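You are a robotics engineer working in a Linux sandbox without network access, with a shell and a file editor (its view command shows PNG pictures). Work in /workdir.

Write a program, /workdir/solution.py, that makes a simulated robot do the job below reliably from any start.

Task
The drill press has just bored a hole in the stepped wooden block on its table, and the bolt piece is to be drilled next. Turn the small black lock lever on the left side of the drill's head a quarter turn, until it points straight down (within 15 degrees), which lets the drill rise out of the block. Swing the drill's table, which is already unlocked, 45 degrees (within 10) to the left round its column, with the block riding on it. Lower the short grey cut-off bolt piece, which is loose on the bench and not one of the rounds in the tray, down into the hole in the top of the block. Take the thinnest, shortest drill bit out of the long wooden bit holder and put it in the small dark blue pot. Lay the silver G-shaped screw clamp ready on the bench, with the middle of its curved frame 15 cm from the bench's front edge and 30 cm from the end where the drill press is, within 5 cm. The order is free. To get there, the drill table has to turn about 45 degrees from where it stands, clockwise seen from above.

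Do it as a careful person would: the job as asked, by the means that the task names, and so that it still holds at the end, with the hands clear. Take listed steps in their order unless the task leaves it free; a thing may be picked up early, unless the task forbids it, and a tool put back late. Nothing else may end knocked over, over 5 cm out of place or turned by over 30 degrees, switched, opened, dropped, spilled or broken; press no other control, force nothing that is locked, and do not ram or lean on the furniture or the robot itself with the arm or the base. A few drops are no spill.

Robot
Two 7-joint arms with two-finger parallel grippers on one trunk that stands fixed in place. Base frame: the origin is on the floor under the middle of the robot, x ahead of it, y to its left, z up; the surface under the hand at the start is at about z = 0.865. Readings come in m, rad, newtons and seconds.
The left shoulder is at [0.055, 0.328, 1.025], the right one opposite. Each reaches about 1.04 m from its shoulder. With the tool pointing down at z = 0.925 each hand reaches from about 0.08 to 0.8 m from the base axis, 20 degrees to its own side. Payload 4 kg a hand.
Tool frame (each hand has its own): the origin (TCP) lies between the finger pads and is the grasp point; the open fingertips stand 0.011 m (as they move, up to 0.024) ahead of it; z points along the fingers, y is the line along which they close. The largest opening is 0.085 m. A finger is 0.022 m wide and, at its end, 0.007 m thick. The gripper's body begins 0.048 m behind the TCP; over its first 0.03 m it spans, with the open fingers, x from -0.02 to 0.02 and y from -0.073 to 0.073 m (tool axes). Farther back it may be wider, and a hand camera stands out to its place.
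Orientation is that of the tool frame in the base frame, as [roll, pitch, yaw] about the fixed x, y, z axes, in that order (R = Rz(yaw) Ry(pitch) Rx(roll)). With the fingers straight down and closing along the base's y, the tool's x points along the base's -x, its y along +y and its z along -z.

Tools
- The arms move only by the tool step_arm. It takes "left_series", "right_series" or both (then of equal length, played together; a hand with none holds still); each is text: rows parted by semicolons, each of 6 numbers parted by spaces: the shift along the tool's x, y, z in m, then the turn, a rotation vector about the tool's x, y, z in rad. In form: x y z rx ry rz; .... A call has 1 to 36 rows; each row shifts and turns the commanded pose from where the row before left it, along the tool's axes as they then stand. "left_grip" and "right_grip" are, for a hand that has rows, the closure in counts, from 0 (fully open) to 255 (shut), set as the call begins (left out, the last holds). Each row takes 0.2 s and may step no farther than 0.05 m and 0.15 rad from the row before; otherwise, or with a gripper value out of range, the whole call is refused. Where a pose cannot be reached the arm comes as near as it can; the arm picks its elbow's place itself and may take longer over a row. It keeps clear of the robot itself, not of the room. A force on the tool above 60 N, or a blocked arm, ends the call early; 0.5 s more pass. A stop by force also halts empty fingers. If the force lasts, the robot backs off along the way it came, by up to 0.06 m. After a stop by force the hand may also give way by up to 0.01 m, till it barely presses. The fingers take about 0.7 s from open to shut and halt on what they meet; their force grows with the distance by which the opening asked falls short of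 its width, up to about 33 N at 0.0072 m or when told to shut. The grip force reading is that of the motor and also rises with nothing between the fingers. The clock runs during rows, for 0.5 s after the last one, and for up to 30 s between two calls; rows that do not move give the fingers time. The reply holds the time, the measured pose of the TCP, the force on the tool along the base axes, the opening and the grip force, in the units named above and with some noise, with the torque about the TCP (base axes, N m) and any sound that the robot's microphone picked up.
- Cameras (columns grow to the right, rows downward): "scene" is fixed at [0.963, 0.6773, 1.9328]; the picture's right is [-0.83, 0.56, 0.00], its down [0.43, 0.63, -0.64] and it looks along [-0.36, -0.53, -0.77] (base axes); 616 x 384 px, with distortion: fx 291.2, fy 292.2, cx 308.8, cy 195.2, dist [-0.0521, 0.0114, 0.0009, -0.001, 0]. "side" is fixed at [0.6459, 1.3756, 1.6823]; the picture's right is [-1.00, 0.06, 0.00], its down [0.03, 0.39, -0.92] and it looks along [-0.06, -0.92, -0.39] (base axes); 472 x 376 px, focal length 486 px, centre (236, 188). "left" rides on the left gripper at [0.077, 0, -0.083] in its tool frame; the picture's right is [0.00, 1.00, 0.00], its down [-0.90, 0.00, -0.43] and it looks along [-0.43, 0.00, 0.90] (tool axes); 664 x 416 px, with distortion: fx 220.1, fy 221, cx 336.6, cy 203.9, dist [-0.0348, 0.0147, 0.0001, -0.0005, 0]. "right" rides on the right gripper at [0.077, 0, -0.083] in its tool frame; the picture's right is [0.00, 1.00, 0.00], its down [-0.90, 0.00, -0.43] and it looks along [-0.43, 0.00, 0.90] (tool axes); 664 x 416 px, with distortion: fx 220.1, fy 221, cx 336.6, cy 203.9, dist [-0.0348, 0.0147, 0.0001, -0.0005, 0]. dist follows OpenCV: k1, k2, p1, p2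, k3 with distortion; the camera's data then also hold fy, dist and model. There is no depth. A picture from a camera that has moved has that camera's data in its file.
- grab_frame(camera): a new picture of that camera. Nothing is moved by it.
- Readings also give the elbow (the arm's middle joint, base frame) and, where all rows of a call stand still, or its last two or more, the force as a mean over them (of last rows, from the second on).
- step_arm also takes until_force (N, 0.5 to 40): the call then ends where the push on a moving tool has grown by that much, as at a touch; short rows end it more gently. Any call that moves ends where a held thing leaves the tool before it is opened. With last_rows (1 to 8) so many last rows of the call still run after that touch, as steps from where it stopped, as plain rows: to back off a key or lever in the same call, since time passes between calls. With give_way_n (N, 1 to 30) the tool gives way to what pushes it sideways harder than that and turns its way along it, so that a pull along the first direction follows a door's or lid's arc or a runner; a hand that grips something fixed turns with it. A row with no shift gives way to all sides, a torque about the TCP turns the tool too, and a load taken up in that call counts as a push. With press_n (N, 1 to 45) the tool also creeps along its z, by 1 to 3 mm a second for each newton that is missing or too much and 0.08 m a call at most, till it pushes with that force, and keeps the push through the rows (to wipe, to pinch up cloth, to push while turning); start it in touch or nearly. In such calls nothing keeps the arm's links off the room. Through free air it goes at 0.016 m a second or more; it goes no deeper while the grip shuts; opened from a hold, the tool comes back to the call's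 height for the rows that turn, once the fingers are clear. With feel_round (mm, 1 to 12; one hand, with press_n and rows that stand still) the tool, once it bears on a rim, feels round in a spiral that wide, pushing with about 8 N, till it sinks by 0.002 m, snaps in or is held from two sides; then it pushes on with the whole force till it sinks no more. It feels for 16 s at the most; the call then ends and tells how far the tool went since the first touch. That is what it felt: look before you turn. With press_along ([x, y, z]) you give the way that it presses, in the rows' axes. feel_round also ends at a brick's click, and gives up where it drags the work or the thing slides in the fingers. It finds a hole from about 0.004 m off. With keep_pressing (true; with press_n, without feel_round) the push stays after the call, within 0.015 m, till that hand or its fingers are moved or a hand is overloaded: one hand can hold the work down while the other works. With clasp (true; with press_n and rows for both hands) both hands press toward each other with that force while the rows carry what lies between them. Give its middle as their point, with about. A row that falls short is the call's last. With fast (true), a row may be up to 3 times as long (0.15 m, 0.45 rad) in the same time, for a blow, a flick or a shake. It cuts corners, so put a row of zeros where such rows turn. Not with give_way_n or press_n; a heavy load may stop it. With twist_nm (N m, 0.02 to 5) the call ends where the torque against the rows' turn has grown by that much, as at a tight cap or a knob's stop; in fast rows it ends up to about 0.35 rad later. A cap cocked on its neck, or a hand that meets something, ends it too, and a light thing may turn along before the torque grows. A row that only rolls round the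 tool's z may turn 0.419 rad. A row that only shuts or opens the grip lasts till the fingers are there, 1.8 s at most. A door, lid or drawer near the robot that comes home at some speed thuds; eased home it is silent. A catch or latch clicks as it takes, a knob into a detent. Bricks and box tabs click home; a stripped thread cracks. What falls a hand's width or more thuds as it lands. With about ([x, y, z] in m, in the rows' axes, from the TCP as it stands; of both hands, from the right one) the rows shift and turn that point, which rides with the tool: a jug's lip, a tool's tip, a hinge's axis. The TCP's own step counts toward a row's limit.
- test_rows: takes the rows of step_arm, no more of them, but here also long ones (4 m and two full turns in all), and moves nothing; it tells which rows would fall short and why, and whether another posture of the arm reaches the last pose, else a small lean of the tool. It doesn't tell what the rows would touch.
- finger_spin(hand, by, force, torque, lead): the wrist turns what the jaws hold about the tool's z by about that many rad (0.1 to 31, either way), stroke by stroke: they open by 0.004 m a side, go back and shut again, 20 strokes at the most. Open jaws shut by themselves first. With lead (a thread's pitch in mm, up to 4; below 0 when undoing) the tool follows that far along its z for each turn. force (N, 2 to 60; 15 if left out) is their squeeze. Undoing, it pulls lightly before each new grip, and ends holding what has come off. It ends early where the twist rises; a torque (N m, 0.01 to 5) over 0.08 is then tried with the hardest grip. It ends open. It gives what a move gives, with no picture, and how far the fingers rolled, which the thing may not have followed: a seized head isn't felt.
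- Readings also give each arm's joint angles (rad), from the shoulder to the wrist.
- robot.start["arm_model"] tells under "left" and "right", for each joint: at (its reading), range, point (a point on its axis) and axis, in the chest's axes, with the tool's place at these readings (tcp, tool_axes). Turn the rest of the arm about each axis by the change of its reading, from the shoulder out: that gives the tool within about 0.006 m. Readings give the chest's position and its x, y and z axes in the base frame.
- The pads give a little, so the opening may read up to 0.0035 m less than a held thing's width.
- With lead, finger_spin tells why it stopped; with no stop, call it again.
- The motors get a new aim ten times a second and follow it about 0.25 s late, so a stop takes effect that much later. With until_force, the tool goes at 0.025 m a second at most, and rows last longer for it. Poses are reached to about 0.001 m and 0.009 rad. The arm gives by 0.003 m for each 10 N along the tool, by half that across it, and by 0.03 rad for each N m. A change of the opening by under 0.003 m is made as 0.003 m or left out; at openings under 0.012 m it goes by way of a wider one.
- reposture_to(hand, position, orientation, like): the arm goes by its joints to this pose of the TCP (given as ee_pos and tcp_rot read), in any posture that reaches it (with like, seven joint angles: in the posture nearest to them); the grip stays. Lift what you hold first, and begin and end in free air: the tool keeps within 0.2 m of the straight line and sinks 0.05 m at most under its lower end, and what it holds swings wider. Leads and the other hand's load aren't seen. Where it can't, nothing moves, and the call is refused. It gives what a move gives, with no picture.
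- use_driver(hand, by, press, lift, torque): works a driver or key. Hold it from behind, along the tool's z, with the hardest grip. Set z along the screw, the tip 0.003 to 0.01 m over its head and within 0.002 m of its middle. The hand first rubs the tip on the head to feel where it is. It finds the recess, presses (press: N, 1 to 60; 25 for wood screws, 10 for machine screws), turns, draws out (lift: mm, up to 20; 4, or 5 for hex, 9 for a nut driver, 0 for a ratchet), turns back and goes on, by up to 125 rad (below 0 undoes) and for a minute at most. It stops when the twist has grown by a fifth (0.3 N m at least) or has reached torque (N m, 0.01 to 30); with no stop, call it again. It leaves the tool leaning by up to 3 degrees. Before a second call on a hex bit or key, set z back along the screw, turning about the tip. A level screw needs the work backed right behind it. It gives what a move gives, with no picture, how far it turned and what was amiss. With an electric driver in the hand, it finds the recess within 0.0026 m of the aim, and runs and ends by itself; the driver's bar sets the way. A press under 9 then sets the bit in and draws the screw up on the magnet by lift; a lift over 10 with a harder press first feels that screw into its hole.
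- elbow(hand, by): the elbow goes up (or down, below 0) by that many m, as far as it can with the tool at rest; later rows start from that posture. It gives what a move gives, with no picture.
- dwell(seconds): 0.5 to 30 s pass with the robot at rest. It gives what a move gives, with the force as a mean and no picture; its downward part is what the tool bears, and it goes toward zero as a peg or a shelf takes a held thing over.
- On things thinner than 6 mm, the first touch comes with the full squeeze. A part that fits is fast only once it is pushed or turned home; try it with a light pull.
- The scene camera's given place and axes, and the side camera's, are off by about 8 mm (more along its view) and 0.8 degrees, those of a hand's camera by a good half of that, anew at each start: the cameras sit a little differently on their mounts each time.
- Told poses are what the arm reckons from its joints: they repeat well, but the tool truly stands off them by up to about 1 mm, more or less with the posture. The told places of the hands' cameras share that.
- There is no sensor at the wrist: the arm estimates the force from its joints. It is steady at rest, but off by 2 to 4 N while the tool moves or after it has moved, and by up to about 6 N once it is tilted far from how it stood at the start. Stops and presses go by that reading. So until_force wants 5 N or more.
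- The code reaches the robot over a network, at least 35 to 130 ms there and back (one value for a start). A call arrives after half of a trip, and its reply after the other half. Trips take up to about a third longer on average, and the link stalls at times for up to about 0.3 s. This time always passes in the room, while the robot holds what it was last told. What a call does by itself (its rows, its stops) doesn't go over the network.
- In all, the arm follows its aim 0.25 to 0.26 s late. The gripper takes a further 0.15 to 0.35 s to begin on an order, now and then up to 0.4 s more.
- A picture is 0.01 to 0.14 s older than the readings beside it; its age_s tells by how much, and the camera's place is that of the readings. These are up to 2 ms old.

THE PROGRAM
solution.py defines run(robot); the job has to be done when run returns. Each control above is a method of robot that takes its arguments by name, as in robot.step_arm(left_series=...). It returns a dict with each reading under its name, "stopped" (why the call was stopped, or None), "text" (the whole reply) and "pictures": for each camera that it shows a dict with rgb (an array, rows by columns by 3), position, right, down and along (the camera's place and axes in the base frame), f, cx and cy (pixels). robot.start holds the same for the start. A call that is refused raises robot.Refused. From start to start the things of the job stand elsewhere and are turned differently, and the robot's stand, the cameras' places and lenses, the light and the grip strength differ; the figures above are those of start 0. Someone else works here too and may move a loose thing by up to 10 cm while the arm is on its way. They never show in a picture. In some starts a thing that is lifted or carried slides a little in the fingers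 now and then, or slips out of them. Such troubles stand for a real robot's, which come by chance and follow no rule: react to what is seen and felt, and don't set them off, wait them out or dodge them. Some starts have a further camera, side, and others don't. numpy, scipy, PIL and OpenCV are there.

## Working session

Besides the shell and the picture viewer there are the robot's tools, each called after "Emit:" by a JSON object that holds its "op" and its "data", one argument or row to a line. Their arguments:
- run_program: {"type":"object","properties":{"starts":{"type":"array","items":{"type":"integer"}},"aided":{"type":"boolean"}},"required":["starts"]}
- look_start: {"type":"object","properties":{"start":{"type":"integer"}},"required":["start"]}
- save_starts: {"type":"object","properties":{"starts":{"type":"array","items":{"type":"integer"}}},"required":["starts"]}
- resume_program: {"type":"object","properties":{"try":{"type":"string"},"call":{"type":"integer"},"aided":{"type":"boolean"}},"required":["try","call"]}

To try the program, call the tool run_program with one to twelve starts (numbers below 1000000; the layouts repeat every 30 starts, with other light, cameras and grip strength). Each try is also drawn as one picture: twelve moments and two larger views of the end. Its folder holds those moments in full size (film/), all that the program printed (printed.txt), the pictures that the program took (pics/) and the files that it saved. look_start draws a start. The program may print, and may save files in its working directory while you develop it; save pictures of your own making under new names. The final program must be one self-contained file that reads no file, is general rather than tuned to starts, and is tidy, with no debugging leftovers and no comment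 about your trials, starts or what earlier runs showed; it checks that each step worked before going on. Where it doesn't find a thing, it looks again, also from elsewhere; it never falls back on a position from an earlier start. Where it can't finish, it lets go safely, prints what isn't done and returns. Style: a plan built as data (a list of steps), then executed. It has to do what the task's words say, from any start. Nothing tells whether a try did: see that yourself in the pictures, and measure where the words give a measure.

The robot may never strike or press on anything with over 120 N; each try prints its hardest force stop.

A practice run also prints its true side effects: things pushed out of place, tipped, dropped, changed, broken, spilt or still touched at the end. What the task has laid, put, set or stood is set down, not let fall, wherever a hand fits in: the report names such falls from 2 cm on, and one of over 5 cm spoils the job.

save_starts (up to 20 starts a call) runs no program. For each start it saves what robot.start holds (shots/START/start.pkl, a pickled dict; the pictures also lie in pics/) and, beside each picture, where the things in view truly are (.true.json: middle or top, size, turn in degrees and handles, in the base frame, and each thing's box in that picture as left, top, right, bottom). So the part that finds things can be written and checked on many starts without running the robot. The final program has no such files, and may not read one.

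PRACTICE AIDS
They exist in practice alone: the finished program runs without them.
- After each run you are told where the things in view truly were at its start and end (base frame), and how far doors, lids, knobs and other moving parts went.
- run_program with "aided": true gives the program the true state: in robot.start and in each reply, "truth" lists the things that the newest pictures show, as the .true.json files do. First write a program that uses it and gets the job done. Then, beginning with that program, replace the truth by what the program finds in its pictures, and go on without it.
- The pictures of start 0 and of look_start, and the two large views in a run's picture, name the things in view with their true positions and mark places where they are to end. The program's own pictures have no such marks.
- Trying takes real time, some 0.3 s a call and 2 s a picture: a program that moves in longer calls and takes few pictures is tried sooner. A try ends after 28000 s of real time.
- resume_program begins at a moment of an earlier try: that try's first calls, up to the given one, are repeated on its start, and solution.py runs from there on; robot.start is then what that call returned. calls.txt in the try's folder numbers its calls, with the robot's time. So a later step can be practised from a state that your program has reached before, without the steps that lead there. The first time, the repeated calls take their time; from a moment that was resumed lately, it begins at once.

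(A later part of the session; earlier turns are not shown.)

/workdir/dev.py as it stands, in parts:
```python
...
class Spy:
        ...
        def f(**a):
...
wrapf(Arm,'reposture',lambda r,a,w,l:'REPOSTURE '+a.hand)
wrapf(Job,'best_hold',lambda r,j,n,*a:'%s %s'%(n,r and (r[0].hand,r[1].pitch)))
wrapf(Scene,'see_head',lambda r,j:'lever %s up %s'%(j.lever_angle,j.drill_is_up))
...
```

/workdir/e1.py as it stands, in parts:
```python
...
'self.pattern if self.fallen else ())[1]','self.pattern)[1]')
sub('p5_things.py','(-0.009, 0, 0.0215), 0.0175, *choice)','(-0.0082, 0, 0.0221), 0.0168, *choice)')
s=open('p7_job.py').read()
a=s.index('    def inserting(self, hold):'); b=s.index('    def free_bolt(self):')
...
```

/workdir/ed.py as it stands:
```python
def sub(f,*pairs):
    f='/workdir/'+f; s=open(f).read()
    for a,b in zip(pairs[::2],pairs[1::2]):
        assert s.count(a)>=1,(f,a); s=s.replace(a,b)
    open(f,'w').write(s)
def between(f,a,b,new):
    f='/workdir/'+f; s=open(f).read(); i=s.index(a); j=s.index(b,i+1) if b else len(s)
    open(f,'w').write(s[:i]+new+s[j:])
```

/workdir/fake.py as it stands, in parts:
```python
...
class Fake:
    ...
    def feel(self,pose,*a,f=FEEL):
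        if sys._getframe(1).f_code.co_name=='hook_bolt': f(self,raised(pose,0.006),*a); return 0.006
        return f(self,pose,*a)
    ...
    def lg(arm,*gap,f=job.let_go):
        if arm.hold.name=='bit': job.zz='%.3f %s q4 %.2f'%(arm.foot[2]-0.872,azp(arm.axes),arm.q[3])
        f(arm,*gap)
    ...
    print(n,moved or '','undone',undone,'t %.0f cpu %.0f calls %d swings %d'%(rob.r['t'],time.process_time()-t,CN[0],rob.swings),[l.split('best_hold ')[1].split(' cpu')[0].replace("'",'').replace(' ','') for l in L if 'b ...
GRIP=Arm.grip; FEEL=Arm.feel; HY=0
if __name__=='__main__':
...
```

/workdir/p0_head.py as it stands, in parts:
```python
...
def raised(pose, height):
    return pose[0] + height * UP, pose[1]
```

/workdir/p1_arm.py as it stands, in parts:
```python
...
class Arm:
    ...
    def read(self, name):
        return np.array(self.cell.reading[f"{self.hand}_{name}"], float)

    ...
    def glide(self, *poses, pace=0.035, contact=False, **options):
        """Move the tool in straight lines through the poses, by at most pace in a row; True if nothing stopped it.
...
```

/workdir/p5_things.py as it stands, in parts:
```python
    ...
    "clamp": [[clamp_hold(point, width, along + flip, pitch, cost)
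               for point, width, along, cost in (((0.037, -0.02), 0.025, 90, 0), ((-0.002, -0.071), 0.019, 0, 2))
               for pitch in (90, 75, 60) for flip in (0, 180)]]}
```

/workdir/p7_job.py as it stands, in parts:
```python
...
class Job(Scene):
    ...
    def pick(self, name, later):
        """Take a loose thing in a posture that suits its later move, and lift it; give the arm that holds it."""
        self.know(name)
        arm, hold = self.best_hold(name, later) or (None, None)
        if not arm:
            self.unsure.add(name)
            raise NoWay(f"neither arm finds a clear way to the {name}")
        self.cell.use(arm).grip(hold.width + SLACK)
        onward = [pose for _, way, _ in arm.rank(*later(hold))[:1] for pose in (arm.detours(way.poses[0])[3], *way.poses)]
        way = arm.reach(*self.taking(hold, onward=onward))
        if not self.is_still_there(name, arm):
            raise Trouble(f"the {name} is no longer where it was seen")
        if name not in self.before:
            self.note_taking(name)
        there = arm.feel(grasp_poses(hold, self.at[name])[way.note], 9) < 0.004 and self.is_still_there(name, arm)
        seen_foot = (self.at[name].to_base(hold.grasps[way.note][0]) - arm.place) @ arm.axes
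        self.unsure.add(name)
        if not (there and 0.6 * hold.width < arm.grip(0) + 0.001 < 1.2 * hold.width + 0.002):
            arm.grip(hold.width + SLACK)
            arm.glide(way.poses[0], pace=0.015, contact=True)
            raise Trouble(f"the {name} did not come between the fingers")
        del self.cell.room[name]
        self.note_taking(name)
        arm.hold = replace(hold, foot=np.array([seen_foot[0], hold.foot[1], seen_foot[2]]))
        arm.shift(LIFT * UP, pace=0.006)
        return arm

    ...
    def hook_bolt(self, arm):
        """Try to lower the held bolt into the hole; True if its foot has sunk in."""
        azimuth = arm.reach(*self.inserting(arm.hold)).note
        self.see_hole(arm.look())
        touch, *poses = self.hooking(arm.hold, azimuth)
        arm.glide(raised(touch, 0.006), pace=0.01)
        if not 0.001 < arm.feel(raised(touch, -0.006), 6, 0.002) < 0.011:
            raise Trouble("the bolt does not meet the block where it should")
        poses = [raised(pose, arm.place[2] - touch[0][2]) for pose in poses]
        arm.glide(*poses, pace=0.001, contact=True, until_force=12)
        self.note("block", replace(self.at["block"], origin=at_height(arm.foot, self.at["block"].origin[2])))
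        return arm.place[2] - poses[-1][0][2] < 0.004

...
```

```bash
cd /workdir && grep -E "^\[(116|119|127|128|138) .*step" runs/043_start22/log.txt | cut -c1-700; grep -E "^(116|119|127|128|138)[ :.]" runs/043_start22/calls.txt | cut -c1-500; awk -F'[][ ]' '$2>=172 && $2<=200' runs/043_start22/log.txt | grep "step\|note block" | sed 's/ cpu.*//' | cut -c1-170
```

```text
[116 250s] step l [ 0.7171 -0.1952  1.0655] F [-0.9 -1.6 -0.4] w 0.0095 f29 {'until_force': 6} stopped in row 6 (left hand): the force on the tool changed by as much as was asked; the commanded pose now lies on the row's line, as far along as the tool got {'stopped in row 6 (left hand)': "the force on the tool changed by as much as was asked; the commanded pose now lies on the row's line, as far along as the tool got"}
[119 274s] step l [ 0.7225 -0.2054  1.063 ] F [-1.3 -0.3 -1.1] w 0.0095 f29 {'until_force': 12} stopped in row 35 (left hand): the force on the tool changed by as much as was asked; the commanded pose now lies on the row's line, as far along as the tool got {'stopped in row 35 (left hand)': "the force on the tool changed by as much as was asked; the commanded pose now lies on the row's line, as far along as the tool got"}
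[127 285s] step l [ 0.7148 -0.1894  1.0653] F [-0.2 -1.5  4.7] w 0.0095 f28 {'until_force': 6}  
[128 293s] step l [ 0.7171 -0.1966  1.0654] F [ 2.  -2.6  6.7] w 0.0091 f29 {'until_force': 12}  
[138 320s] step l [ 0.7138 -0.1916  1.065 ] F [ 0.7 -0.1  3.4] w 0.0091 f29 {'until_force': 6}  
116 250.2 s step_arm
119 273.5 s step_arm
127 285.2 s step_arm
128 293.0 s step_arm
138 320.2 s step_arm
[172 408s] step r [ 0.5378 -0.1263  0.9439] F [-0.2 -3.8 -2.5] w 0.0091 f29   
[173 411s] step r [ 0.6898 -0.1896  1.0842] F [ 1.3 -2.5 -1.6] w 0.0091 f29   
[174 412s] step r [ 0.6896 -0.1897  1.0854] F [ 1.7 -2.1 -2.1] w 0.0091 f29   
[176 413s]   note block [ 0.7262 -0.2109  1.033 ] -49.6  err [-0.8  4.1] true [ 0.727 -0.215  1.009] yaw -138.0 tilt None
[177 417s] step r [ 0.7037 -0.198   1.0707] F [ 1.1 -4.1  1.8] w 0.0091 f29   
[178 419s] step r [ 0.7039 -0.1981  1.0658] F [ 1.9 -2.9  0.4] w 0.0091 f29 {'until_force': 6} stopped in row 6 (right hand): the force on the tool changed by as much as 
[179 427s] step r [ 0.7092 -0.2015  1.0638] F [ 1.5 -2.3  1.1] w 0.0091 f29 {'until_force': 12}  
[180 434s] step r [ 0.712  -0.2032  1.0668] F [ 1.2 -1.3 -0.9] w 0.0091 f29 {'until_force': 12}  
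[181 442s] step r [ 0.7144 -0.2047  1.06  ] F [ 2.2 -3.2 -0.8] w 0.0091 f29 {'until_force': 12}  
[182 443s] step r [ 0.7145 -0.2046  1.0599] F [ 2.8 -3.1  1.2] w 0.0091 f29 {'until_force': 12}  
[182 443s]   note block [ 0.7207 -0.2081  1.033 ] -49.6  err [-0.3  3.9] true [ 0.721 -0.212  1.009] yaw -141.0 tilt None
[183 444s] step r [ 0.7152 -0.2049  1.0598] F [ 1.5 -2.2  0.4] w 0.0091 f29 {'until_force': 12}  
[183 444s]   note block [ 0.7213 -0.2084  1.033 ] -47.9  err [0.3 3.6] true [ 0.721 -0.212  1.009] yaw -141.0 tilt None
[184 445s] step r [ 0.7152 -0.2053  1.0597] F [ 2.1 -1.8  0.5] w 0.0231 f0 {'right_grip': 185}  
[185 446s] step r [ 0.7153 -0.2056  1.1045] F [ 1.2 -2.5 -0.7] w 0.0231 f0   
[186 448s] step r [ 0.6303 -0.1266  1.1083] F [ 1.8 -2.3 -2.3] w 0.0231 f0   
[187 449s] step r [ 0.6315 -0.1267  1.1084] F [ 1.5 -2.4 -0.9] w 0.0231 f0   
[188 450s] step r [ 0.6314 -0.1268  1.1084] F [ 1.6 -2.4 -1. ] w 0.0851 f0 {'right_grip': 0}  
[191 456s] step r [ 0.6914 -0.1519  1.0812] F [ 0.9 -2.4 -1.8] w 0.0851 f0   
[192 457s] step r [ 0.692  -0.1536  1.083 ] F [-0.4 -2.3 -0.2] w 0.0851 f0   
[194 458s]   note block [ 0.7229 -0.2065  1.033 ] -48.9  err [1.9 5.5] true [ 0.721 -0.212  1.009] yaw -141.0 tilt None
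[194 458s]   note block [ 0.721  -0.2093  1.033 ] -51.0  err [-0.   2.7] true [ 0.721 -0.212  1.009] yaw -141.0 tilt None
[195 462s] step r [ 0.5763 -0.186   1.0821] F [ 2.1 -1.9 -0.3] w 0.0851 f0   
[196 466s] step r [ 0.288  -0.5646  1.1761] F [ 2.6 -1.4 -0.9] w 0.0851 f0   
[197 467s] step r [ 0.3732 -0.6506  1.176 ] F [ 1.1 -3.5 -0.2] w 0.0851 f0   
[198 472s] step l [0.7737 0.2201 1.0217] F [-0.1  1.3 -2.7] w 0.0231 f0   
[199 472s] step l [0.7739 0.221  1.0231] F [ 0.5  0.1 -2.7] w 0.0231 f0   
[200 474s] step l [0.7739 0.2208 1.0226] F [ 0.6  0.2 -2.5] w 0.0847 f0 {'left_grip': 0}  
```

```bash
cd /workdir && awk -F'[][ ]' '$2>=255 && $2<=329' runs/043_start16/log.txt | grep "HELD\|MOVED\|note clamp\|TROUB\|grip': 255\|left the\|sightings\|best_hold" | sed 's/ cpu.*//' | cut -c1-170; echo; awk -F'[][ ]' '$2>=188 && $2<=239' runs/043_start18/log.txt | grep "HELD\|MOVED\|note clamp\|TROUB\|grip': 255\|left the\|best_hold" | sed 's/ cpu.*//' | cut -c1-170;  echo; awk -F'[][ ]' '$2>=188 && $2<=215' runs/043_start17/log.txt | grep "HELD\|MOVED\|note clamp\|TROUB\|step\|best_hold\|recheck\|likeness" | sed 's/ cpu.*//' | cut -c1-170
```

```text
[258 537s]   note clamp [0.5522 0.2549 0.865 ] 0.7  err [0.2 9.9] true [0.552 0.245 0.877] yaw -90.0 tilt 0
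[261 542s]   note clamp [0.5521 0.2551 0.865 ] 0.8  err [ 0.1 10.1] true [0.552 0.245 0.877] yaw -90.0 tilt 0
[262 544s] step l [0.5893 0.2348 0.8922] F [-0.9  1.6  1.4] w 0.0248 f28 {'left_grip': 255}  
[263 546s]   HELD clamp [-11.  37.  16.] vs foot [ -0. -10.  12.] tilt 1 yaw -89.0 w 0.0248 T [ 0.19 -0.23 -0.17]
[264 548s]   HELD clamp [ -4.  21. 160.] vs foot [  16.  -17. -132.] tilt 0 yaw -91.0 w 0.0000 T [ 0.12  0.29 -0.03]
[264 548s] step l [0.589  0.2343 1.0365] F [0.9 0.1 0.6] w 0.0000 f22  stopped in row 3 (left hand): the held thing left the tool; the commanded pose is now the measured 
[264 548s] TROUBLE the clamp slipped out of the fingers
[264 548s]   note clamp [0.5517 0.2549 0.865 ] 0.8  err [-16.3  16.9] true [0.568 0.238 0.877] yaw -91.0 tilt 0
[276 566s]   sightings clamp n=2 0.13@[0.571 0.243 0.865] -0.29@[0.545 0.27  0.865]
[276 566s]   note clamp [0.5708 0.2432 0.865 ] -1.7  err [2.8 5.2] true [0.568 0.238 0.877] yaw -91.0 tilt 0
[276 566s]   best_hold clamp ('left', 90)
[283 577s]   note clamp [0.5682 0.2477 0.865 ] -0.4  err [0.2 9.7] true [0.568 0.238 0.877] yaw -91.0 tilt 0
[286 582s]   note clamp [0.5678 0.2476 0.865 ] -0.9  err [-0.2  9.6] true [0.568 0.238 0.877] yaw -91.0 tilt 0
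[287 584s] step l [0.6051 0.2277 0.8916] F [-2.2  0.7  0.4] w 0.0248 f28 {'left_grip': 255}  
[288 586s]   HELD clamp [-12.  35.  56.] vs foot [  2.  -9. -29.] tilt 0 yaw -87.0 w 0.0000 T [-0.07 -0.17 -0.05]
[288 586s] step l [0.6054 0.2276 0.9329] F [-1.5  0.5  0.8] w 0.0000 f17  stopped in row 8 (left hand): the held thing left the tool; the commanded pose is now the measur
[288 586s] TROUBLE the clamp slipped out of the fingers
[288 586s]   note clamp [0.5686 0.2476 0.865 ] -0.9  err [-2.4  8.6] true [0.571 0.239 0.877] yaw -87.0 tilt 0
[299 601s]   sightings clamp n=2 0.16@[0.574 0.238 0.865] -0.29@[0.546 0.269 0.865]
[299 601s]   note clamp [0.5738 0.2379 0.865 ] 1.2  err [ 2.8 -1.1] true [0.571 0.239 0.877] yaw -87.0 tilt 0
[299 601s]   best_hold clamp ('left', 90)
[307 614s]   note clamp [0.5703 0.248  0.865 ] 3.5  err [-0.7  9. ] true [0.571 0.239 0.877] yaw -87.0 tilt 0
[310 619s]   note clamp [0.5703 0.2482 0.865 ] 2.4  err [-0.7  9.2] true [0.571 0.239 0.877] yaw -87.0 tilt 0
[311 621s] step l [0.608  0.2294 0.8922] F [0.9 1.3 1.9] w 0.0248 f28 {'left_grip': 255}  
[312 624s]   HELD clamp [-11.  37.  16.] vs foot [  1. -10.  11.] tilt 1 yaw -87.0 w 0.0248 T [ 0.16 -0.23 -0.07]
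[313 626s]   HELD clamp [-12.  37.  16.] vs foot [ 0. -9. 11.] tilt 1 yaw -88.0 w 0.0248 T [ 0.   -0.1   0.03]
[314 627s]   HELD clamp [-11.  37.  15.] vs foot [  0. -10.  12.] tilt 2 yaw -88.0 w 0.0248 T [ 0.06 -0.33  0.03]
[315 630s]   HELD clamp [-11.  37.  17.] vs foot [  0. -10.  10.] tilt 3 yaw -87.0 w 0.0248 T [-0.03 -0.09  0.11]
[316 632s]   HELD clamp [-11.  38.  17.] vs foot [  0. -10.  10.] tilt 0 yaw -87.0 w 0.0248 T [-0.16  0.22  0.15]
[316 632s]   note clamp [0.3425 0.0213 0.865 ] 2.4  err [-0.5 10.3] true [0.343 0.011 0.877] yaw -87.0 tilt 0
[327 646s]   sightings clamp n=2 0.16@[0.345 0.017 0.865] -0.31@[0.319 0.037 0.865]
[327 646s]   note clamp [0.3455 0.0172 0.865 ] 2.0  err [2.5 5.2] true [0.343 0.012 0.877] yaw -87.0 tilt 0

[190 378s]   note clamp [0.649  0.1027 0.865 ] 0.8  err [-3.   7.7] true [0.652 0.095 0.877] yaw -90.0 tilt 0
[193 384s]   note clamp [0.6456 0.1031 0.865 ] -2.6  err [-6.4  8.1] true [0.652 0.095 0.877] yaw -90.0 tilt 0
[194 385s] step l [0.6478 0.0282 0.8931] F [ 0.  -3.3 -0.8] w 0.0192 f21 {'left_grip': 255}  
[195 388s]   HELD clamp [  3. -66.  39.] vs foot [  4.  -5. -11.] tilt 17 yaw -88.0 w 0.0217 T [-0.24  0.03 -0.13]
[196 391s]   HELD clamp [ -7. -49. 139.] vs foot [  -6.  -22. -112.] tilt 0 yaw -82.0 w 0.0000 T [ 0.11  0.14 -0.11]
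[196 391s] step l [0.6299 0.0392 1.0163] F [ 1.1 -1.2 -2.2] w 0.0000 f12  stopped in row 3 (left hand): the held thing left the tool; the commanded pose is now the measur
[196 391s] TROUBLE the clamp slipped out of the fingers
[196 391s]   note clamp [0.6277 0.1102 0.865 ] -2.6  err [ 5.7 22.2] true [0.622 0.088 0.877] yaw -82.0 tilt 0
[207 405s]   note clamp [0.6211 0.088  0.865 ] 6.8  err [-0.9  0. ] true [0.622 0.088 0.877] yaw -82.0 tilt 0
[207 405s]   best_hold clamp ('left', 60)
[212 412s]   note clamp [0.6186 0.0879 0.865 ] 6.7  err [-3.4 -0.1] true [0.622 0.088 0.877] yaw -82.0 tilt 0
[215 417s]   note clamp [0.6185 0.0876 0.865 ] 6.5  err [-3.5 -0.4] true [0.622 0.088 0.877] yaw -82.0 tilt 0
[216 419s] step l [0.6572 0.0842 0.895 ] F [ 0.  -0.4  0.8] w 0.0248 f21 {'left_grip': 255}  
[217 422s]   HELD clamp [-17.  36.  12.] vs foot [ 1.  0. 11.] tilt 1 yaw -83.0 w 0.0245 T [ 0.07 -0.47 -0.01]
[218 424s]   HELD clamp [-16.  37.  12.] vs foot [ 0. -1. 11.] tilt 1 yaw -83.0 w 0.0245 T [ 0.04 -0.74  0.1 ]
[219 425s]   HELD clamp [-17.  37.  12.] vs foot [ 0. -0. 11.] tilt 0 yaw -83.0 w 0.0245 T [ 0.24 -0.58  0.02]
[220 427s]   HELD clamp [-16.  36.  11.] vs foot [ 1. -0. 12.] tilt 0 yaw -83.0 w 0.0245 T [ 0.36 -0.54 -0.1 ]
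[221 430s]   HELD clamp [-17.  37.  12.] vs foot [ 0. -0. 11.] tilt 0 yaw -83.0 w 0.0245 T [ 0.06 -0.18 -0.02]
[221 430s]   note clamp [ 0.4379 -0.1296  0.865 ] 6.5  err [-0.1  0.4] true [ 0.438 -0.13   0.877] yaw -83.0 tilt 0
[236 458s]   note clamp [ 0.4388 -0.1304  0.865 ] 6.0  err [-0.2  0.6] true [ 0.439 -0.131  0.877] yaw -83.0 tilt 0

[189 400s]   note clamp [ 0.6026 -0.0545  0.865 ] -0.9  err [0.6 0.5] true [ 0.602 -0.055  0.877] yaw -90.0 tilt 0
[189 400s]   best_hold clamp ('right', 90)
[190 402s] step r [ 0.4987 -0.065   1.0223] F [-0.4 -2.1  0.2] w 0.0472 f0 {'right_grip': 114}  
[191 403s] step r [ 0.4986 -0.065   1.0223] F [-0.4 -2.   0.3] w 0.0472 f0   
[194 414s] step r [ 0.6391 -0.0746  0.9614] F [0.2 0.1 0.7] w 0.0472 f0   
[195 415s] step r [ 0.6394 -0.0749  0.9624] F [-0.2  0.1  0. ] w 0.0472 f0   
[197 416s]   likeness 0.73
[197 416s]   recheck ok
[197 416s]   note clamp [ 0.6011 -0.0495  0.865 ] 0.8  err [-0.9  5.5] true [ 0.602 -0.055  0.877] yaw -90.0 tilt 0
[198 420s]   MOVED clamp [ 0.602 -0.055  0.877] -> [ 0.593 -0.003  0.877] tilt 1 yaw -78.0
[198 420s] step r [ 0.6389 -0.0712  0.9074] F [-0.3 -1.   3.4] w 0.0472 f0 {'until_force': 9} stopped in row 17 (right hand): the force on the tool changed by as much as 
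[199 422s] step r [ 0.6379 -0.0748  0.9621] F [-0.4  0.   1.2] w 0.0472 f0   
[199 422s] TROUBLE the clamp did not come between the fingers
[200 424s] step r [ 0.5338 -0.1278  1.0221] F [-1.4 -1.5 -1.2] w 0.0472 f0   
[201 425s] step r [ 0.5336 -0.1278  1.0218] F [-1.2 -1.2 -1.5] w 0.0472 f0   
[202 426s] step r [ 0.5336 -0.1279  1.0218] F [-1.1 -1.2 -1.4] w 0.0851 f0 {'right_grip': 0}  
[205 430s] step r [ 0.4979 -0.0598  1.0216] F [ 0.7 -3.   0. ] w 0.0851 f0   
[206 431s] step r [ 0.4972 -0.0599  1.022 ] F [ 0.1 -2.5  0. ] w 0.0851 f0   
[208 432s]   note clamp [0.5928 0.0033 0.865 ] 11.0  err [-0.2  6.3] true [ 0.593 -0.003  0.877] yaw -78.0 tilt 0
[208 432s]   best_hold clamp ('right', 90)
[209 435s] step r [ 0.4971 -0.0598  1.0226] F [ 0.  -2.   0.2] w 0.0472 f0 {'right_grip': 114}  
[210 438s] step r [ 0.6321 -0.0076  0.9609] F [ 0.  -0.1  0.7] w 0.0472 f0   
[211 439s] step r [ 0.6335 -0.0095  0.962 ] F [0.8 0.  0.9] w 0.0472 f0   
[213 440s]   likeness 0.74
[213 440s]   recheck ok
[213 440s]   note clamp [0.5902 0.0054 0.865 ] 12.2  err [-2.8  8.4] true [ 0.593 -0.003  0.877] yaw -78.0 tilt 0
[214 444s] step r [ 0.6309 -0.0065  0.8917] F [-0.3 -0.2  1.7] w 0.0472 f0 {'until_force': 9}  
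```

```bash
cd /workdir && python - <<'E'
from ed import *
sub('p7_job.py','''        if not 0.001 < arm.feel(raised(touch, -0.006), 6, 0.002) < 0.011:
''','''        if arm.glide(raised(touch, -0.014), pace=0.002, contact=True, until_force=6) or arm.place[2] > touch[0][2] + 0.005:
''','''        arm.hold = replace(hold, foot=np.array([seen_foot[0], hold.foot[1], seen_foot[2]]))
''','''        arm.hold = replace(hold, foot=hold.foot + np.clip(seen_foot - hold.foot, -0.003, 0.003) * [1, 0, 1])
''')
sub('p5_things.py','''               for point, width, along, cost in (((0.037, -0.02), 0.025, 90, 0), ((-0.002, -0.071), 0.019, 0, 2))
''','''               for point, width, along, cost in (((0.037, -0.02), 0.025, 90, 0), ((0.037, 0.005), 0.025, 90, 1),
                                                 ((0.037, 0.025), 0.025, 90, 2), ((-0.002, -0.071), 0.019, 0, 4))
''')
E
cat p2_cell.py; cat fake.py | head -60
```

```text
class Cell:
    """The robot, its newest readings, and the solids that its arms keep clear of."""

    def __init__(self, robot):
        self.robot = robot
        self.reading = robot.start
        self.arms = {hand: Arm(self, hand) for hand in HANDS}
        self.parked = set()
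        self.room = {hand: [rod(Frame(at_height(arm.chain.points[0], 0)), 0.06, 0, arm.shoulder[2] + 0.06)]
                     for hand, arm in self.arms.items()}
        trunk = Frame(np.zeros(3))
        self.room["mast"] = [rod(trunk.moved((-0.02, 0, 0)), 0.045, 0, 1.8),
                             Solid(trunk, (-0.13, -0.13, 1.56), (0.16, 0.13, 1.85))]

    def call(self, control, **arguments):
        reply = getattr(self.robot, control)(**arguments)
        if "t" in reply:
            self.reading = reply
        for arm in self.arms.values():
            if arm.has_slipped:
                raise Trouble(f"the {arm.hold.name} slipped out of the fingers")
        return reply

    def park(self, arm):
        """Get an arm out to its own side, clear of the bench and of the other arm's work."""
        if arm not in self.parked:
            arm.reach([Way([(arm.shoulder + out * heading(arm.side * swing) + 0.15 * UP, aim(arm.side * azimuth, pitch))])
                       for out, swing, azimuth, pitch in product((0.45, 0.55), (45, 55), (-10, 20, 50), (45, 70))],
                      Limits(margin=0.03))
            self.parked.add(arm)

    def use(self, arm):
        """Make room for an arm to work."""
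        self.park(arm.other)
        self.parked.discard(arm)
        return arm

    def cheapest(self, plans):
        """The arm and the key of the plan that suit each other best, or None.

        A plan lists pairs of ways and limits. While an arm holds something, the other one is not asked.
        """
        best, least = None, np.inf
        arms = [arm for arm in self.arms.values() if arm.hold] or sorted(self.arms.values(), key=lambda arm: arm in self.parked)
        for (key, plan), arm in product(plans.items(), arms):
            cost = 0.6 * (arm in self.parked)
            for ways, limits in plan:
                ranked = arm.rank(ways, replace(limits, alone=True)) if cost + min((way.cost for way in ways), default=np.inf) < least else []
                cost += ranked[0][0] if ranked else np.inf
            if cost < least:
                best, least = (arm, key), cost
        return best

    def choose(self, *plan):
        """Make room for the arm that suits a plan best, and give it."""
        best = self.cheapest({None: plan})
        if not best:
            raise NoWay("neither arm finds a clear way")
        return self.use(best[0])

    def observe(self, *views):
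        """A picture from each view that can be got to, by one hand if it can do them all."""
        best = self.cheapest({None: [(ways, VIEWING) for ways in views]})
        shots = []
        for ways in views:
            with suppress(NoWay):
                shots.append((self.use(best[0]) if best else self.choose((ways, VIEWING))).observe(ways))
        if not shots:
            raise NoWay("neither hand gets to a place to look from")
        return shots
"""kinematic dry run of the plan"""
import sys,dev,dv,tr,os
from dev import *
class Fake:
    class Refused(Exception): pass
    def __init__(s,n):
        s.start=tr.start(n); s.r={k:v for k,v in s.start.items() if k not in('pictures','arm_model','truth')}; s.ch={h:Chain(s.start,h) for h in HANDS}
        s.width=0; s.rows=0; s.swings=0; s.job=None; s.gap=[]
        for h in HANDS: s.set(h,np.array(s.r[h+'_joint angles']))
    def set(s,h,q):
        p,_,R=s.ch[h].forward(q); s.r.update({h+'_joint angles':q,h+'_ee_pos':p[0,7],h+'_tcp_rot':Rotation.from_matrix(R[0]).as_euler('xyz')})
    def out(s): return dict(s.r,stopped=None)
    def dwell(s,seconds): return s.out()
    def reposture_to(s,hand,position,like,orientation): s.swings+=1; s.set(hand,np.array(like)); s.r['t']+=4; return s.out()
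    def step_arm(s,**a):
        h='left' if 'left_series' in a else 'right'; ch=s.ch[h]; q=np.array(s.r[h+'_joint angles'])[None]; p,_,R=ch.forward(q); p,R=p[0,7],R[0]
        for row in a[h+'_series'].split(';'):
            v=np.array(row.split(),float); assert norm(v[:3])<=0.05 and norm(v[3:])<=0.15
            p=p+R@v[:3]; R=R@turn(v[3:]); q,_=ch.solve(p[None],R[None],q,6); s.r['t']+=0.2
        s.set(h,q[0]); s.r['t']+=0.7
        if h+'_grip' in a: s.r[h+'_grip_width']=max(0.085*(1-a[h+'_grip']/255),s.width if a[h+'_grip']==255 else 0)
        return s.out()
def dry(n,moved=None):
    T=tr.truth(n); rob=Fake(n); sh=shift_of(n); B=Frame(np.array([0.2,-0.38,0.865])+sh)
    true={k:Frame(at_height(T[NAMES[k]]['centre'],0.865),T[NAMES[k]]['yaw']+90 if k=='clamp' else 0) for k in('bolt','pot','clamp')}
    for k,d in (moved or {}).items(): true[k]=Frame(B.to_base([d[0],d[1],0]),true[k].yaw+(d[2] if len(d)>2 else 0))
    true['holder']=B.moved((0.71,0.816,0),HY); true['drill']=B.moved((0.581,0.08,0))
    LOGF[0]='/tmp/fake%d.txt'%n; open(LOGF[0],'w').close()
    Arm.look=lambda self:None
    def find_bench(j):
        j.at['bench']=B; j.cell.room.update(bench_room(B),head=[Solid(B,(0.32,-0.1,0),(0.9,0.25,1))],holder=[Solid(B,(0.6,0.4,0),(0.9,1.0,0.15))])
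    Scene.find_bench=find_bench
    dv.fit=lambda shots,frame,*a,**k:(1.0,frame)
    dv.evidence=lambda shots,l,p:np.ones(p.shape[:-1])
    DRILL.candidates=lambda *a:[(1,true['drill'])]
    Scene.sightings=lambda j,name,*a:[(1,j.at[name] if name in j.at and name!='holder' else true[name])]
    Kind.recheck=lambda k,shot,f:f
    def sharp(shots,solids,screens=()):
        fr=sys._getframe(1); j=rob.job; f=solids[0].frame
        if fr.f_code.co_name=='see_bit': return 0 if j.at['bit'].fallen else 1
        if len(solids)==5: return -abs(f.yaw-5)
        if len(solids)==2: return -abs(f.lean-90-j.lever_angle)
        return -abs(f.yaw-j.at['table'].yaw)
    dv.sharpness=sharp; dv.is_over_pot=dv.shows_bit=dv.shows_bolt=lambda *a:True
    dv.collar_height=lambda *a:-0.057 if rob.job.lever_angle>80 else -0.09
    job=rob.job=Job(rob)
    def grip(self,o,g=GRIP):
        f=sys._getframe(1); rob.width={'turn_lever':0.0147,'pick':f.f_locals.get('hold') and f.f_locals['hold'].width}.get(f.f_code.co_name,0); return g(self,o)
    Arm.grip=grip
    def feel(self,pose,*a,f=FEEL):
        if sys._getframe(1).f_code.co_name=='hook_bolt': f(self,raised(pose,0.006),*a); return 0.006
        return f(self,pose,*a)
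    Arm.feel=feel
    def lg(arm,*gap,f=job.let_go):
        if arm.hold.name=='bit': job.zz='%.3f %s q4 %.2f'%(arm.foot[2]-0.872,azp(arm.axes),arm.q[3])
        f(arm,*gap)
    job.let_go=lg
    t=time.process_time(); undone=execute(dv.plan(job),job.recover)
    L=open(LOGF[0]).read().split('\n')
    print(n,moved or '','undone',undone,'t %.0f cpu %.0f calls %d swings %d'%(rob.r['t'],time.process_time()-t,CN[0],rob.swings),[l.split('best_hold ')[1].split(' cpu')[0].replace("'",'').replace(' ','') for l in L if 'best_hold' in l],'foot',getattr(job,'zz',None),flush=True); CN[0]=0
```

```bash
cd /workdir && python - <<'E'
s=open('fake.py').read()
a=s.index("    def feel(self,pose,*a,f=FEEL):"); b=s.index("    def lg(arm")
s=s[:a]+'''    def glide(self,*poses,f=GLIDE,**k):
        if k.get('until_force')==6 and sys._getframe(1).f_code.co_name=='hook_bolt': f(self,raised(poses[0],0.014),**k); return False
        return f(self,*poses,**k)
    Arm.glide=glide
'''+s[b:]
s=s.replace("FEEL=Arm.feel","GLIDE=Arm.glide").replace("GRIP,FEEL=Arm.grip,Arm.feel","GRIP,GLIDE=Arm.grip,Arm.glide")
open('fake.py','w').write(s)
E
tail -8 fake.py; sed -i "s/r\[0\].hand,r\[1\].pitch)/r[0].hand,r[1].pitch,round(r[1].cost,1))/" dev.py; python fake.py 18 & python fake.py 5; wait
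```

```text
    t=time.process_time(); undone=execute(dv.plan(job),job.recover)
    L=open(LOGF[0]).read().split('\n')
    print(n,moved or '','undone',undone,'t %.0f cpu %.0f calls %d swings %d'%(rob.r['t'],time.process_time()-t,CN[0],rob.swings),[l.split('best_hold ')[1].split(' cpu')[0].replace("'",'').replace(' ','') for l in L if 'best_hold' in l],'foot',getattr(job,'zz',None),flush=True); CN[0]=0
GRIP=Arm.grip; GLIDE=Arm.glide; HY=0
if __name__=='__main__':
    import glob
    HY=float(os.environ.get('HY',0))
    for n in map(int,sys.argv[1:]): dry(n)
18  undone [] t 280 cpu 28 calls 141 swings 5 ['bolt(right,50,0)', 'bolt(right,50,0)', 'bit(left,30,0.5)', 'clamp(left,60,1.8)'] foot 0.007 az 25 p 30 q4 1.36
5  undone [] t 289 cpu 30 calls 142 swings 5 ['bolt(right,50,0)', 'bolt(right,50,0)', 'bit(left,42,0)', 'clamp(left,90,0.0)'] foot 0.007 az -27 p 42 q4 1.10
```

Emit:
{"op": "run_program", "data": {
  "starts": [18,20,21,23,24],
  "aided": true
}}

```text
start 18: the program ran to its end; ended at 416 s after 216 calls; force stops 0; side effects: none; picture: runs/044_start18/film.png
truly, at the start (base frame, m): quill lock lever middle [0.71, -0.303, 1.272], turned to 90.0 degrees (shut 0.0, open 90.0); drill table middle [0.776, -0.347, 0.978], turned to 0.0 degrees (shut 0.0, open 60.0); cut-off bolt piece middle [0.679, -0.177, 0.878], turned 61.0 degrees; holding block bore top [0.752, -0.361, 1.009], turned -90.0 degrees; dip pot middle [0.747, 0.072, 0.89], turned -20.0 degrees; rusty screw clamp middle [0.652, 0.095, 0.877], turned -90.0 degrees; workbench top [0.75, 0.49, 0.865], turned -90.0 degrees; start button middle [0.689, -0.347, 1.289], slid to -0.0 (shut 0.0, open 0.004); stop button middle [0.692, -0.385, 1.289], slid to -0.0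 (shut 0.0, open 0.004); speed dial middle [0.682, -0.367, 1.319], turned to -0.0 degrees (shut 0.0, open 220.0); vice screw middle [0.67, 0.319, 0.908], turned to -0.0 degrees (shut -4200.0, open 3540.0); chuck sleeve middle [0.752, -0.361, 1.155], turned to 0.0 degrees (shut -290.0, open 700.0); 9.5 mm drill bit middle [0.752, -0.361, 1.089], turned -90.0 degrees; chuck collar middle [0.752, -0.361, 1.179], turned to -0.0 degrees (shut 0.0, open 360.0); vice jaw middle [0.67, 0.41, 0.897], slid to -0.0 (shut -0.035, open 0.03); drill vice middle [0.67, 0.397, 0.893], turned -90.0 degrees
truly, at the end (base frame, m): quill lock lever middle [0.735, -0.301, 1.247], turned to -0.0 degrees (shut 0.0, open 90.0); drill table middle [0.808, -0.274, 0.978], turned to 44.5 degrees (shut 0.0, open 60.0); holding block bore top [0.78, -0.267, 1.009], turned -138.0 degrees; 3 mm drill bit middle [0.747, 0.071, 0.9], turned -11.0 degrees; dip pot middle [0.747, 0.072, 0.89], turned -20.0 degrees; rusty screw clamp middle [0.439, -0.133, 0.877], turned -92.0 degrees; workbench top [0.75, 0.49, 0.865], turned -90.0 degrees; pine offcut middle [0.65, 0.64, 0.875], turned -78.0 degrees; stop button middle [0.692, -0.385, 1.289], slid to -0.0 (shut 0.0, open 0.004); pine packer middle [0.74, 0.63, 0.881], turned -98.0 degrees; speed dial middle [0.682, -0.367, 1.319], turned to -0.0 degrees (shut 0.0, open 220.0); start button middle [0.689, -0.347, 1.289], slid to -0.0 (shut 0.0, open 0.004)
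truly, parts that move: quill lock lever turns from 0 (shut) to 90 (open) degrees: 90 at the start, -0 to 90 on the way, -0 at the end; drill table turns from 0 (shut) to 60 (open) degrees: 0 at the start, 0 to 44.5 on the way, 44.5 at the end; start button slides from 0 (shut) to 4 (open) mm: -0 at the start, -0 to -0 on the way, -0 at the end; stop button slides from 0 (shut) to 4 (open) mm: -0 at the start, -0 to -0 on the way, -0 at the end; speed dial turns from 0 (shut) to 220 (open) degrees: -0 at the start, -0 to -0 on the way, -0 at the end; vice screw turns from -4200 (shut) to 3540 (open) degrees: -0 at the start, -0 to -0 on the way, -0 at the end; chuck sleeve turns from -290 (shut) to 700 (open) degrees: 0 at the start, 0 to 0 on the way, 0 at the end; chuck collar turns from 0 (shut) to 360 (open) degrees: -0 at the start, -0 to -0 on the way, -0 at the end
undone []

start 20: the program ran to its end; ended at 422 s after 215 calls; force stops 0; side effects: none; picture: runs/044_start20/film.png
truly, at the start (base frame, m): quill lock lever middle [0.61, -0.303, 1.272], turned to 90.0 degrees (shut 0.0, open 90.0); drill table middle [0.676, -0.347, 0.978], turned to 0.0 degrees (shut 0.0, open 60.0); cut-off bolt piece middle [0.627, -0.037, 0.878], turned -28.0 degrees; holding block bore top [0.652, -0.361, 1.009], turned -90.0 degrees; dip pot middle [0.833, -0.1, 0.89], turned -4.0 degrees; rusty screw clamp middle [0.552, 0.095, 0.877], turned -90.0 degrees; workbench top [0.65, 0.49, 0.865], turned -90.0 degrees; chuck sleeve middle [0.652, -0.361, 1.155], turned to 0.0 degrees (shut -290.0, open 700.0); 9.5 mm drill bit middle [0.652, -0.361, 1.089], turned -90.0 degrees; chuck collar middle [0.652, -0.361, 1.179], turned to -0.0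 degrees (shut 0.0, open 360.0); speed dial middle [0.582, -0.367, 1.319], turned to -0.0 degrees (shut 0.0, open 220.0); vice screw middle [0.57, 0.319, 0.908], turned to -0.0 degrees (shut -4200.0, open 3540.0); split holding block middle [0.652, -0.355, 1.01], turned -90.0 degrees; quill middle [0.652, -0.361, 1.256], slid to -0.0 (shut -0.036, open 0.014); vice jaw middle [0.57, 0.41, 0.897], slid to -0.0 (shut -0.035, open 0.03); drill vice middle [0.57, 0.397, 0.893], turned -90.0 degrees
truly, at the end (base frame, m): quill lock lever middle [0.635, -0.301, 1.247], turned to -0.0 degrees (shut 0.0, open 90.0); drill table middle [0.708, -0.274, 0.978], turned to 44.9 degrees (shut 0.0, open 60.0); holding block bore top [0.683, -0.267, 1.009], turned -138.0 degrees; dip pot middle [0.833, -0.1, 0.89], turned -4.0 degrees; rusty screw clamp middle [0.343, -0.133, 0.877], turned -90.0 degrees; workbench top [0.65, 0.49, 0.865], turned -90.0 degrees; pine offcut middle [0.55, 0.64, 0.875], turned -78.0 degrees; speed dial middle [0.582, -0.367, 1.319], turned to -0.0 degrees (shut 0.0, open 220.0); feed handle middle [0.692, -0.443, 1.298], turned to -121.3 degrees (shut -122.0, open 48.0); chuck sleeve middle [0.652, -0.361, 1.191], turned to 0.0 degrees (shut -290.0, open 700.0); chuck collar middle [0.652, -0.361, 1.215], turned to -0.0 degrees (shut 0.0, open 360.0); 9.5 mm drill bit middle [0.652, -0.361, 1.125], turned -90.0 degrees; pine packer middle [0.64, 0.63, 0.881], turned -98.0 degrees; quill middle [0.652, -0.361, 1.292], slid to -0.036 (shut -0.036, open 0.014); vice jaw middle [0.57, 0.41, 0.897], slid to -0.0 (shut -0.035, open 0.03); drill vice middle [0.57, 0.397, 0.893], turned -90.0 degrees
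truly, parts that move: quill lock lever turns from 0 (shut) to 90 (open) degrees: 90 at the start, -0 to 90 on the way, -0 at the end; drill table turns from 0 (shut) to 60 (open) degrees: 0 at the start, 0 to 44.9 on the way, 44.9 at the end; chuck sleeve turns from -290 (shut) to 700 (open) degrees: 0 at the start, 0 to 0 on the way, 0 at the end; chuck collar turns from 0 (shut) to 360 (open) degrees: -0 at the start, -0 to -0 on the way, -0 at the end; speed dial turns from 0 (shut) to 220 (open) degrees: -0 at the start, -0 to -0 on the way, -0 at the end; vice screw turns from -4200 (shut) to 3540 (open) degrees: -0 at the start, -0 to -0 on the way, -0 at the end; quill slides from -36 (shut) to 14 (open) mm: -0 at the start, -36 to -0 on the way, -36 at the end; vice jaw slides from -35 (shut) to 30 (open) mm: -0 at the start, -0 to -0 on the way, -0 at the end
undone []

start 21: the program ran to its end; ended at 419 s after 214 calls; force stops 0; side effects: none; picture: runs/044_start21/film.png
truly, at the start (base frame, m): quill lock lever middle [0.61, -0.303, 1.272], turned to 90.0 degrees (shut 0.0, open 90.0); drill table middle [0.676, -0.347, 0.978], turned to 0.0 degrees (shut 0.0, open 60.0); cut-off bolt piece middle [0.35, -0.109, 0.878], turned 112.0 degrees; holding block bore top [0.652, -0.361, 1.009], turned -90.0 degrees; 3 mm drill bit middle [0.91, 0.386, 0.903], turned 30.0 degrees; dip pot middle [0.828, -0.129, 0.89], turned 62.0 degrees; rusty screw clamp middle [0.552, 0.095, 0.877], turned -90.0 degrees; workbench top [0.65, 0.49, 0.865], turned -90.0 degrees; start button middle [0.589, -0.347, 1.289], slid to -0.0 (shut 0.0, open 0.004); chuck sleeve middle [0.652, -0.361, 1.155], turned to 0.0 degrees (shut -290.0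, open 700.0); 9.5 mm drill bit middle [0.652, -0.361, 1.089], turned -90.0 degrees; chuck collar middle [0.652, -0.361, 1.179], turned to -0.0 degrees (shut 0.0, open 360.0); speed dial middle [0.582, -0.367, 1.319], turned to -0.0 degrees (shut 0.0, open 220.0); vice screw middle [0.57, 0.319, 0.908], turned to -0.0 degrees (shut -4200.0, open 3540.0); split holding block middle [0.652, -0.355, 1.01], turned -90.0 degrees; quill middle [0.652, -0.361, 1.256], slid to -0.0 (shut -0.036, open 0.014)
truly, at the end (base frame, m): quill lock lever middle [0.635, -0.301, 1.247], turned to -0.0 degrees (shut 0.0, open 90.0); drill table middle [0.708, -0.274, 0.978], turned to 44.9 degrees (shut 0.0, open 60.0); holding block bore top [0.682, -0.266, 1.009], turned -137.0 degrees; dip pot middle [0.828, -0.129, 0.89], turned 62.0 degrees; rusty screw clamp middle [0.341, -0.139, 0.877], turned -90.0 degrees; workbench top [0.65, 0.49, 0.865], turned -90.0 degrees; pine offcut middle [0.55, 0.64, 0.875], turned -78.0 degrees; pine packer middle [0.64, 0.63, 0.881], turned -98.0 degrees; vice jaw middle [0.57, 0.41, 0.897], slid to -0.0 (shut -0.035, open 0.03); drill vice middle [0.57, 0.397, 0.893], turned -90.0 degrees; speed dial middle [0.582, -0.367, 1.319], turned to -0.0 degrees (shut 0.0, open 220.0)
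truly, parts that move: quill lock lever turns from 0 (shut) to 90 (open) degrees: 90 at the start, -0 to 90 on the way, -0 at the end; drill table turns from 0 (shut) to 60 (open) degrees: 0 at the start, 0 to 44.9 on the way, 44.9 at the end; start button slides from 0 (shut) to 4 (open) mm: -0 at the start, -0 to -0 on the way, -0 at the end; chuck sleeve turns from -290 (shut) to 700 (open) degrees: 0 at the start, 0 to 0 on the way, 0 at the end; chuck collar turns from 0 (shut) to 360 (open) degrees: -0 at the start, -0 to -0 on the way, -0 at the end; speed dial turns from 0 (shut) to 220 (open) degrees: -0 at the start, -0 to -0 on the way, -0 at the end; vice screw turns from -4200 (shut) to 3540 (open) degrees: -0 at the start, -0 to -0 on the way, -0 at the end; quill slides from -36 (shut) to 14 (open) mm: -0 at the start, -36 to -0 on the way, -36 at the end
undone []

start 23: the program ran to its end; ended at 419 s after 219 calls; force stops 0; side effects: none; picture: runs/044_start23/film.png
truly, at the start (base frame, m): quill lock lever middle [0.61, -0.403, 1.272], turned to 90.0 degrees (shut 0.0, open 90.0); drill table middle [0.676, -0.447, 0.978], turned to 0.0 degrees (shut 0.0, open 60.0); cut-off bolt piece middle [0.278, -0.232, 0.878], turned -16.0 degrees; holding block bore top [0.652, -0.461, 1.009], turned -90.0 degrees; dip pot middle [1.002, 0.077, 0.89], turned 130.0 degrees; rusty screw clamp middle [0.536, -0.003, 0.877], turned -92.0 degrees; workbench top [0.65, 0.39, 0.865], turned -90.0 degrees; vice jaw middle [0.57, 0.31, 0.897], slid to -0.0 (shut -0.035, open 0.03); chuck sleeve middle [0.652, -0.461, 1.155], turned to 0.0 degrees (shut -290.0, open 700.0); 9.5 mm drill bit middle [0.652, -0.461, 1.089], turned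 -90.0 degrees; chuck collar middle [0.652, -0.461, 1.179], turned to -0.0 degrees (shut 0.0, open 360.0); vice screw middle [0.57, 0.219, 0.908], turned to -0.0 degrees (shut -4200.0, open 3540.0); drill vice middle [0.57, 0.297, 0.893], turned -90.0 degrees; split holding block middle [0.652, -0.455, 1.01], turned -90.0 degrees; quill middle [0.652, -0.461, 1.256], slid to -0.0 (shut -0.036, open 0.014); clamp screw middle [0.496, -0.108, 0.878], turned to 0.0 degrees (shut -6120.0, open 10440.0)
truly, at the end (base frame, m): quill lock lever middle [0.635, -0.401, 1.247], turned to -0.0 degrees (shut 0.0, open 90.0); drill table middle [0.708, -0.374, 0.978], turned to 44.8 degrees (shut 0.0, open 60.0); holding block bore top [0.682, -0.367, 1.009], turned -137.0 degrees; 3 mm drill bit middle [1.007, 0.088, 0.896], turned 58.0 degrees; dip pot middle [1.002, 0.077, 0.89], turned 130.0 degrees; rusty screw clamp middle [0.341, -0.227, 0.877], turned -92.0 degrees; workbench top [0.65, 0.39, 0.865], turned -90.0 degrees; chuck sleeve middle [0.652, -0.461, 1.191], turned to 0.0 degrees (shut -290.0, open 700.0); chuck collar middle [0.652, -0.461, 1.215], turned to -0.0 degrees (shut 0.0, open 360.0); 9.5 mm drill bit middle [0.652, -0.461, 1.125], turned -90.0 degrees; quill middle [0.652, -0.461, 1.292], slid to -0.036 (shut -0.036, open 0.014); feed handle middle [0.692, -0.543, 1.298], turned to -121.3 degrees (shut -122.0, open 48.0); pine offcut middle [0.55, 0.54, 0.875], turned -78.0 degrees; hammer middle [0.59, 0.76, 0.881], turned 0.0 degrees; hand brush middle [0.63, 0.92, 0.904], turned 0.0 degrees; pine packer middle [0.64, 0.53, 0.881], turned -98.0 degrees
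truly, parts that move: quill lock lever turns from 0 (shut) to 90 (open) degrees: 90 at the start, -0 to 90 on the way, -0 at the end; drill table turns from 0 (shut) to 60 (open) degrees: 0 at the start, 0 to 44.8 on the way, 44.8 at the end; vice jaw slides from -35 (shut) to 30 (open) mm: -0 at the start, -0 to -0 on the way, -0 at the end; chuck sleeve turns from -290 (shut) to 700 (open) degrees: 0 at the start, 0 to 0 on the way, 0 at the end; chuck collar turns from 0 (shut) to 360 (open) degrees: -0 at the start, -0 to -0 on the way, -0 at the end; vice screw turns from -4200 (shut) to 3540 (open) degrees: -0 at the start, -0 to -0 on the way, -0 at the end; quill slides from -36 (shut) to 14 (open) mm: -0 at the start, -36 to -0 on the way, -36 at the end; clamp screw turns from -6120 (shut) to 10440 (open) degrees: 0 at the start, 0 to 0 on the way, -0 at the end
undone []

start 24: the program ran to its end; ended at 428 s after 220 calls; force stops 0; side effects: none; picture: runs/044_start24/film.png
truly, at the start (base frame, m): quill lock lever middle [0.61, -0.203, 1.272], turned to 90.0 degrees (shut 0.0, open 90.0); drill table middle [0.676, -0.247, 0.978], turned to 0.0 degrees (shut 0.0, open 60.0); cut-off bolt piece middle [0.295, -0.006, 0.878], turned -34.0 degrees; holding block bore top [0.652, -0.261, 1.009], turned -90.0 degrees; 3 mm drill bit middle [0.91, 0.486, 0.903], turned 30.0 degrees; dip pot middle [0.822, 0.094, 0.89], turned -25.0 degrees; rusty screw clamp middle [0.569, 0.093, 0.877], turned -80.0 degrees; workbench top [0.65, 0.59, 0.865], turned -90.0 degrees; start button middle [0.589, -0.247, 1.289], slid to -0.0 (shut 0.0, open 0.004); chuck sleeve middle [0.652, -0.261, 1.155], turned to 0.0 degrees (shut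 -290.0, open 700.0); speed dial middle [0.582, -0.267, 1.319], turned to -0.0 degrees (shut 0.0, open 220.0); 9.5 mm drill bit middle [0.652, -0.261, 1.089], turned -90.0 degrees; chuck collar middle [0.652, -0.261, 1.179], turned to -0.0 degrees (shut 0.0, open 360.0); vice screw middle [0.57, 0.419, 0.908], turned to -0.0 degrees (shut -4200.0, open 3540.0); quill middle [0.652, -0.261, 1.256], slid to -0.0 (shut -0.036, open 0.014); split holding block middle [0.652, -0.255, 1.01], turned -90.0 degrees
truly, at the end (base frame, m): quill lock lever middle [0.633, -0.201, 1.247], turned to 2.6 degrees (shut 0.0, open 90.0); drill table middle [0.708, -0.174, 0.978], turned to 44.5 degrees (shut 0.0, open 60.0); cut-off bolt piece middle [0.681, -0.167, 1.023], turned 44.0 degrees; holding block bore top [0.681, -0.168, 1.009], turned -135.0 degrees; dip pot middle [0.822, 0.094, 0.89], turned -25.0 degrees; rusty screw clamp middle [0.342, -0.041, 0.877], turned -80.0 degrees; workbench top [0.65, 0.59, 0.865], turned -90.0 degrees; pine packer middle [0.64, 0.73, 0.881], turned -98.0 degrees; vice jaw middle [0.57, 0.51, 0.897], slid to -0.0 (shut -0.035, open 0.03); drill vice middle [0.57, 0.497, 0.893], turned -90.0 degrees; pine strip middle [0.72, 0.75, 0.871], turned -86.0 degrees; vice screw middle [0.57, 0.419, 0.908], turned to -0.0 degrees (shut -4200.0, open 3540.0); safety goggles middle [0.82, 0.61, 0.902], turned -90.0 degrees
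truly, parts that move: quill lock lever turns from 0 (shut) to 90 (open) degrees: 90 at the start, 2.6 to 90 on the way, 2.6 at the end; drill table turns from 0 (shut) to 60 (open) degrees: 0 at the start, 0 to 44.5 on the way, 44.5 at the end; start button slides from 0 (shut) to 4 (open) mm: -0 at the start, -0 to -0 on the way, -0 at the end; chuck sleeve turns from -290 (shut) to 700 (open) degrees: 0 at the start, 0 to 0 on the way, 0 at the end; speed dial turns from 0 (shut) to 220 (open) degrees: -0 at the start, -0 to -0 on the way, -0 at the end; chuck collar turns from 0 (shut) to 360 (open) degrees: -0 at the start, -0 to -0 on the way, -0 at the end; vice screw turns from -4200 (shut) to 3540 (open) degrees: -0 at the start, -0 to -0 on the way, -0 at the end; quill slides from -36 (shut) to 14 (open) mm: -0 at the start, -36 to -0 on the way, -36 at the end
undone []
```

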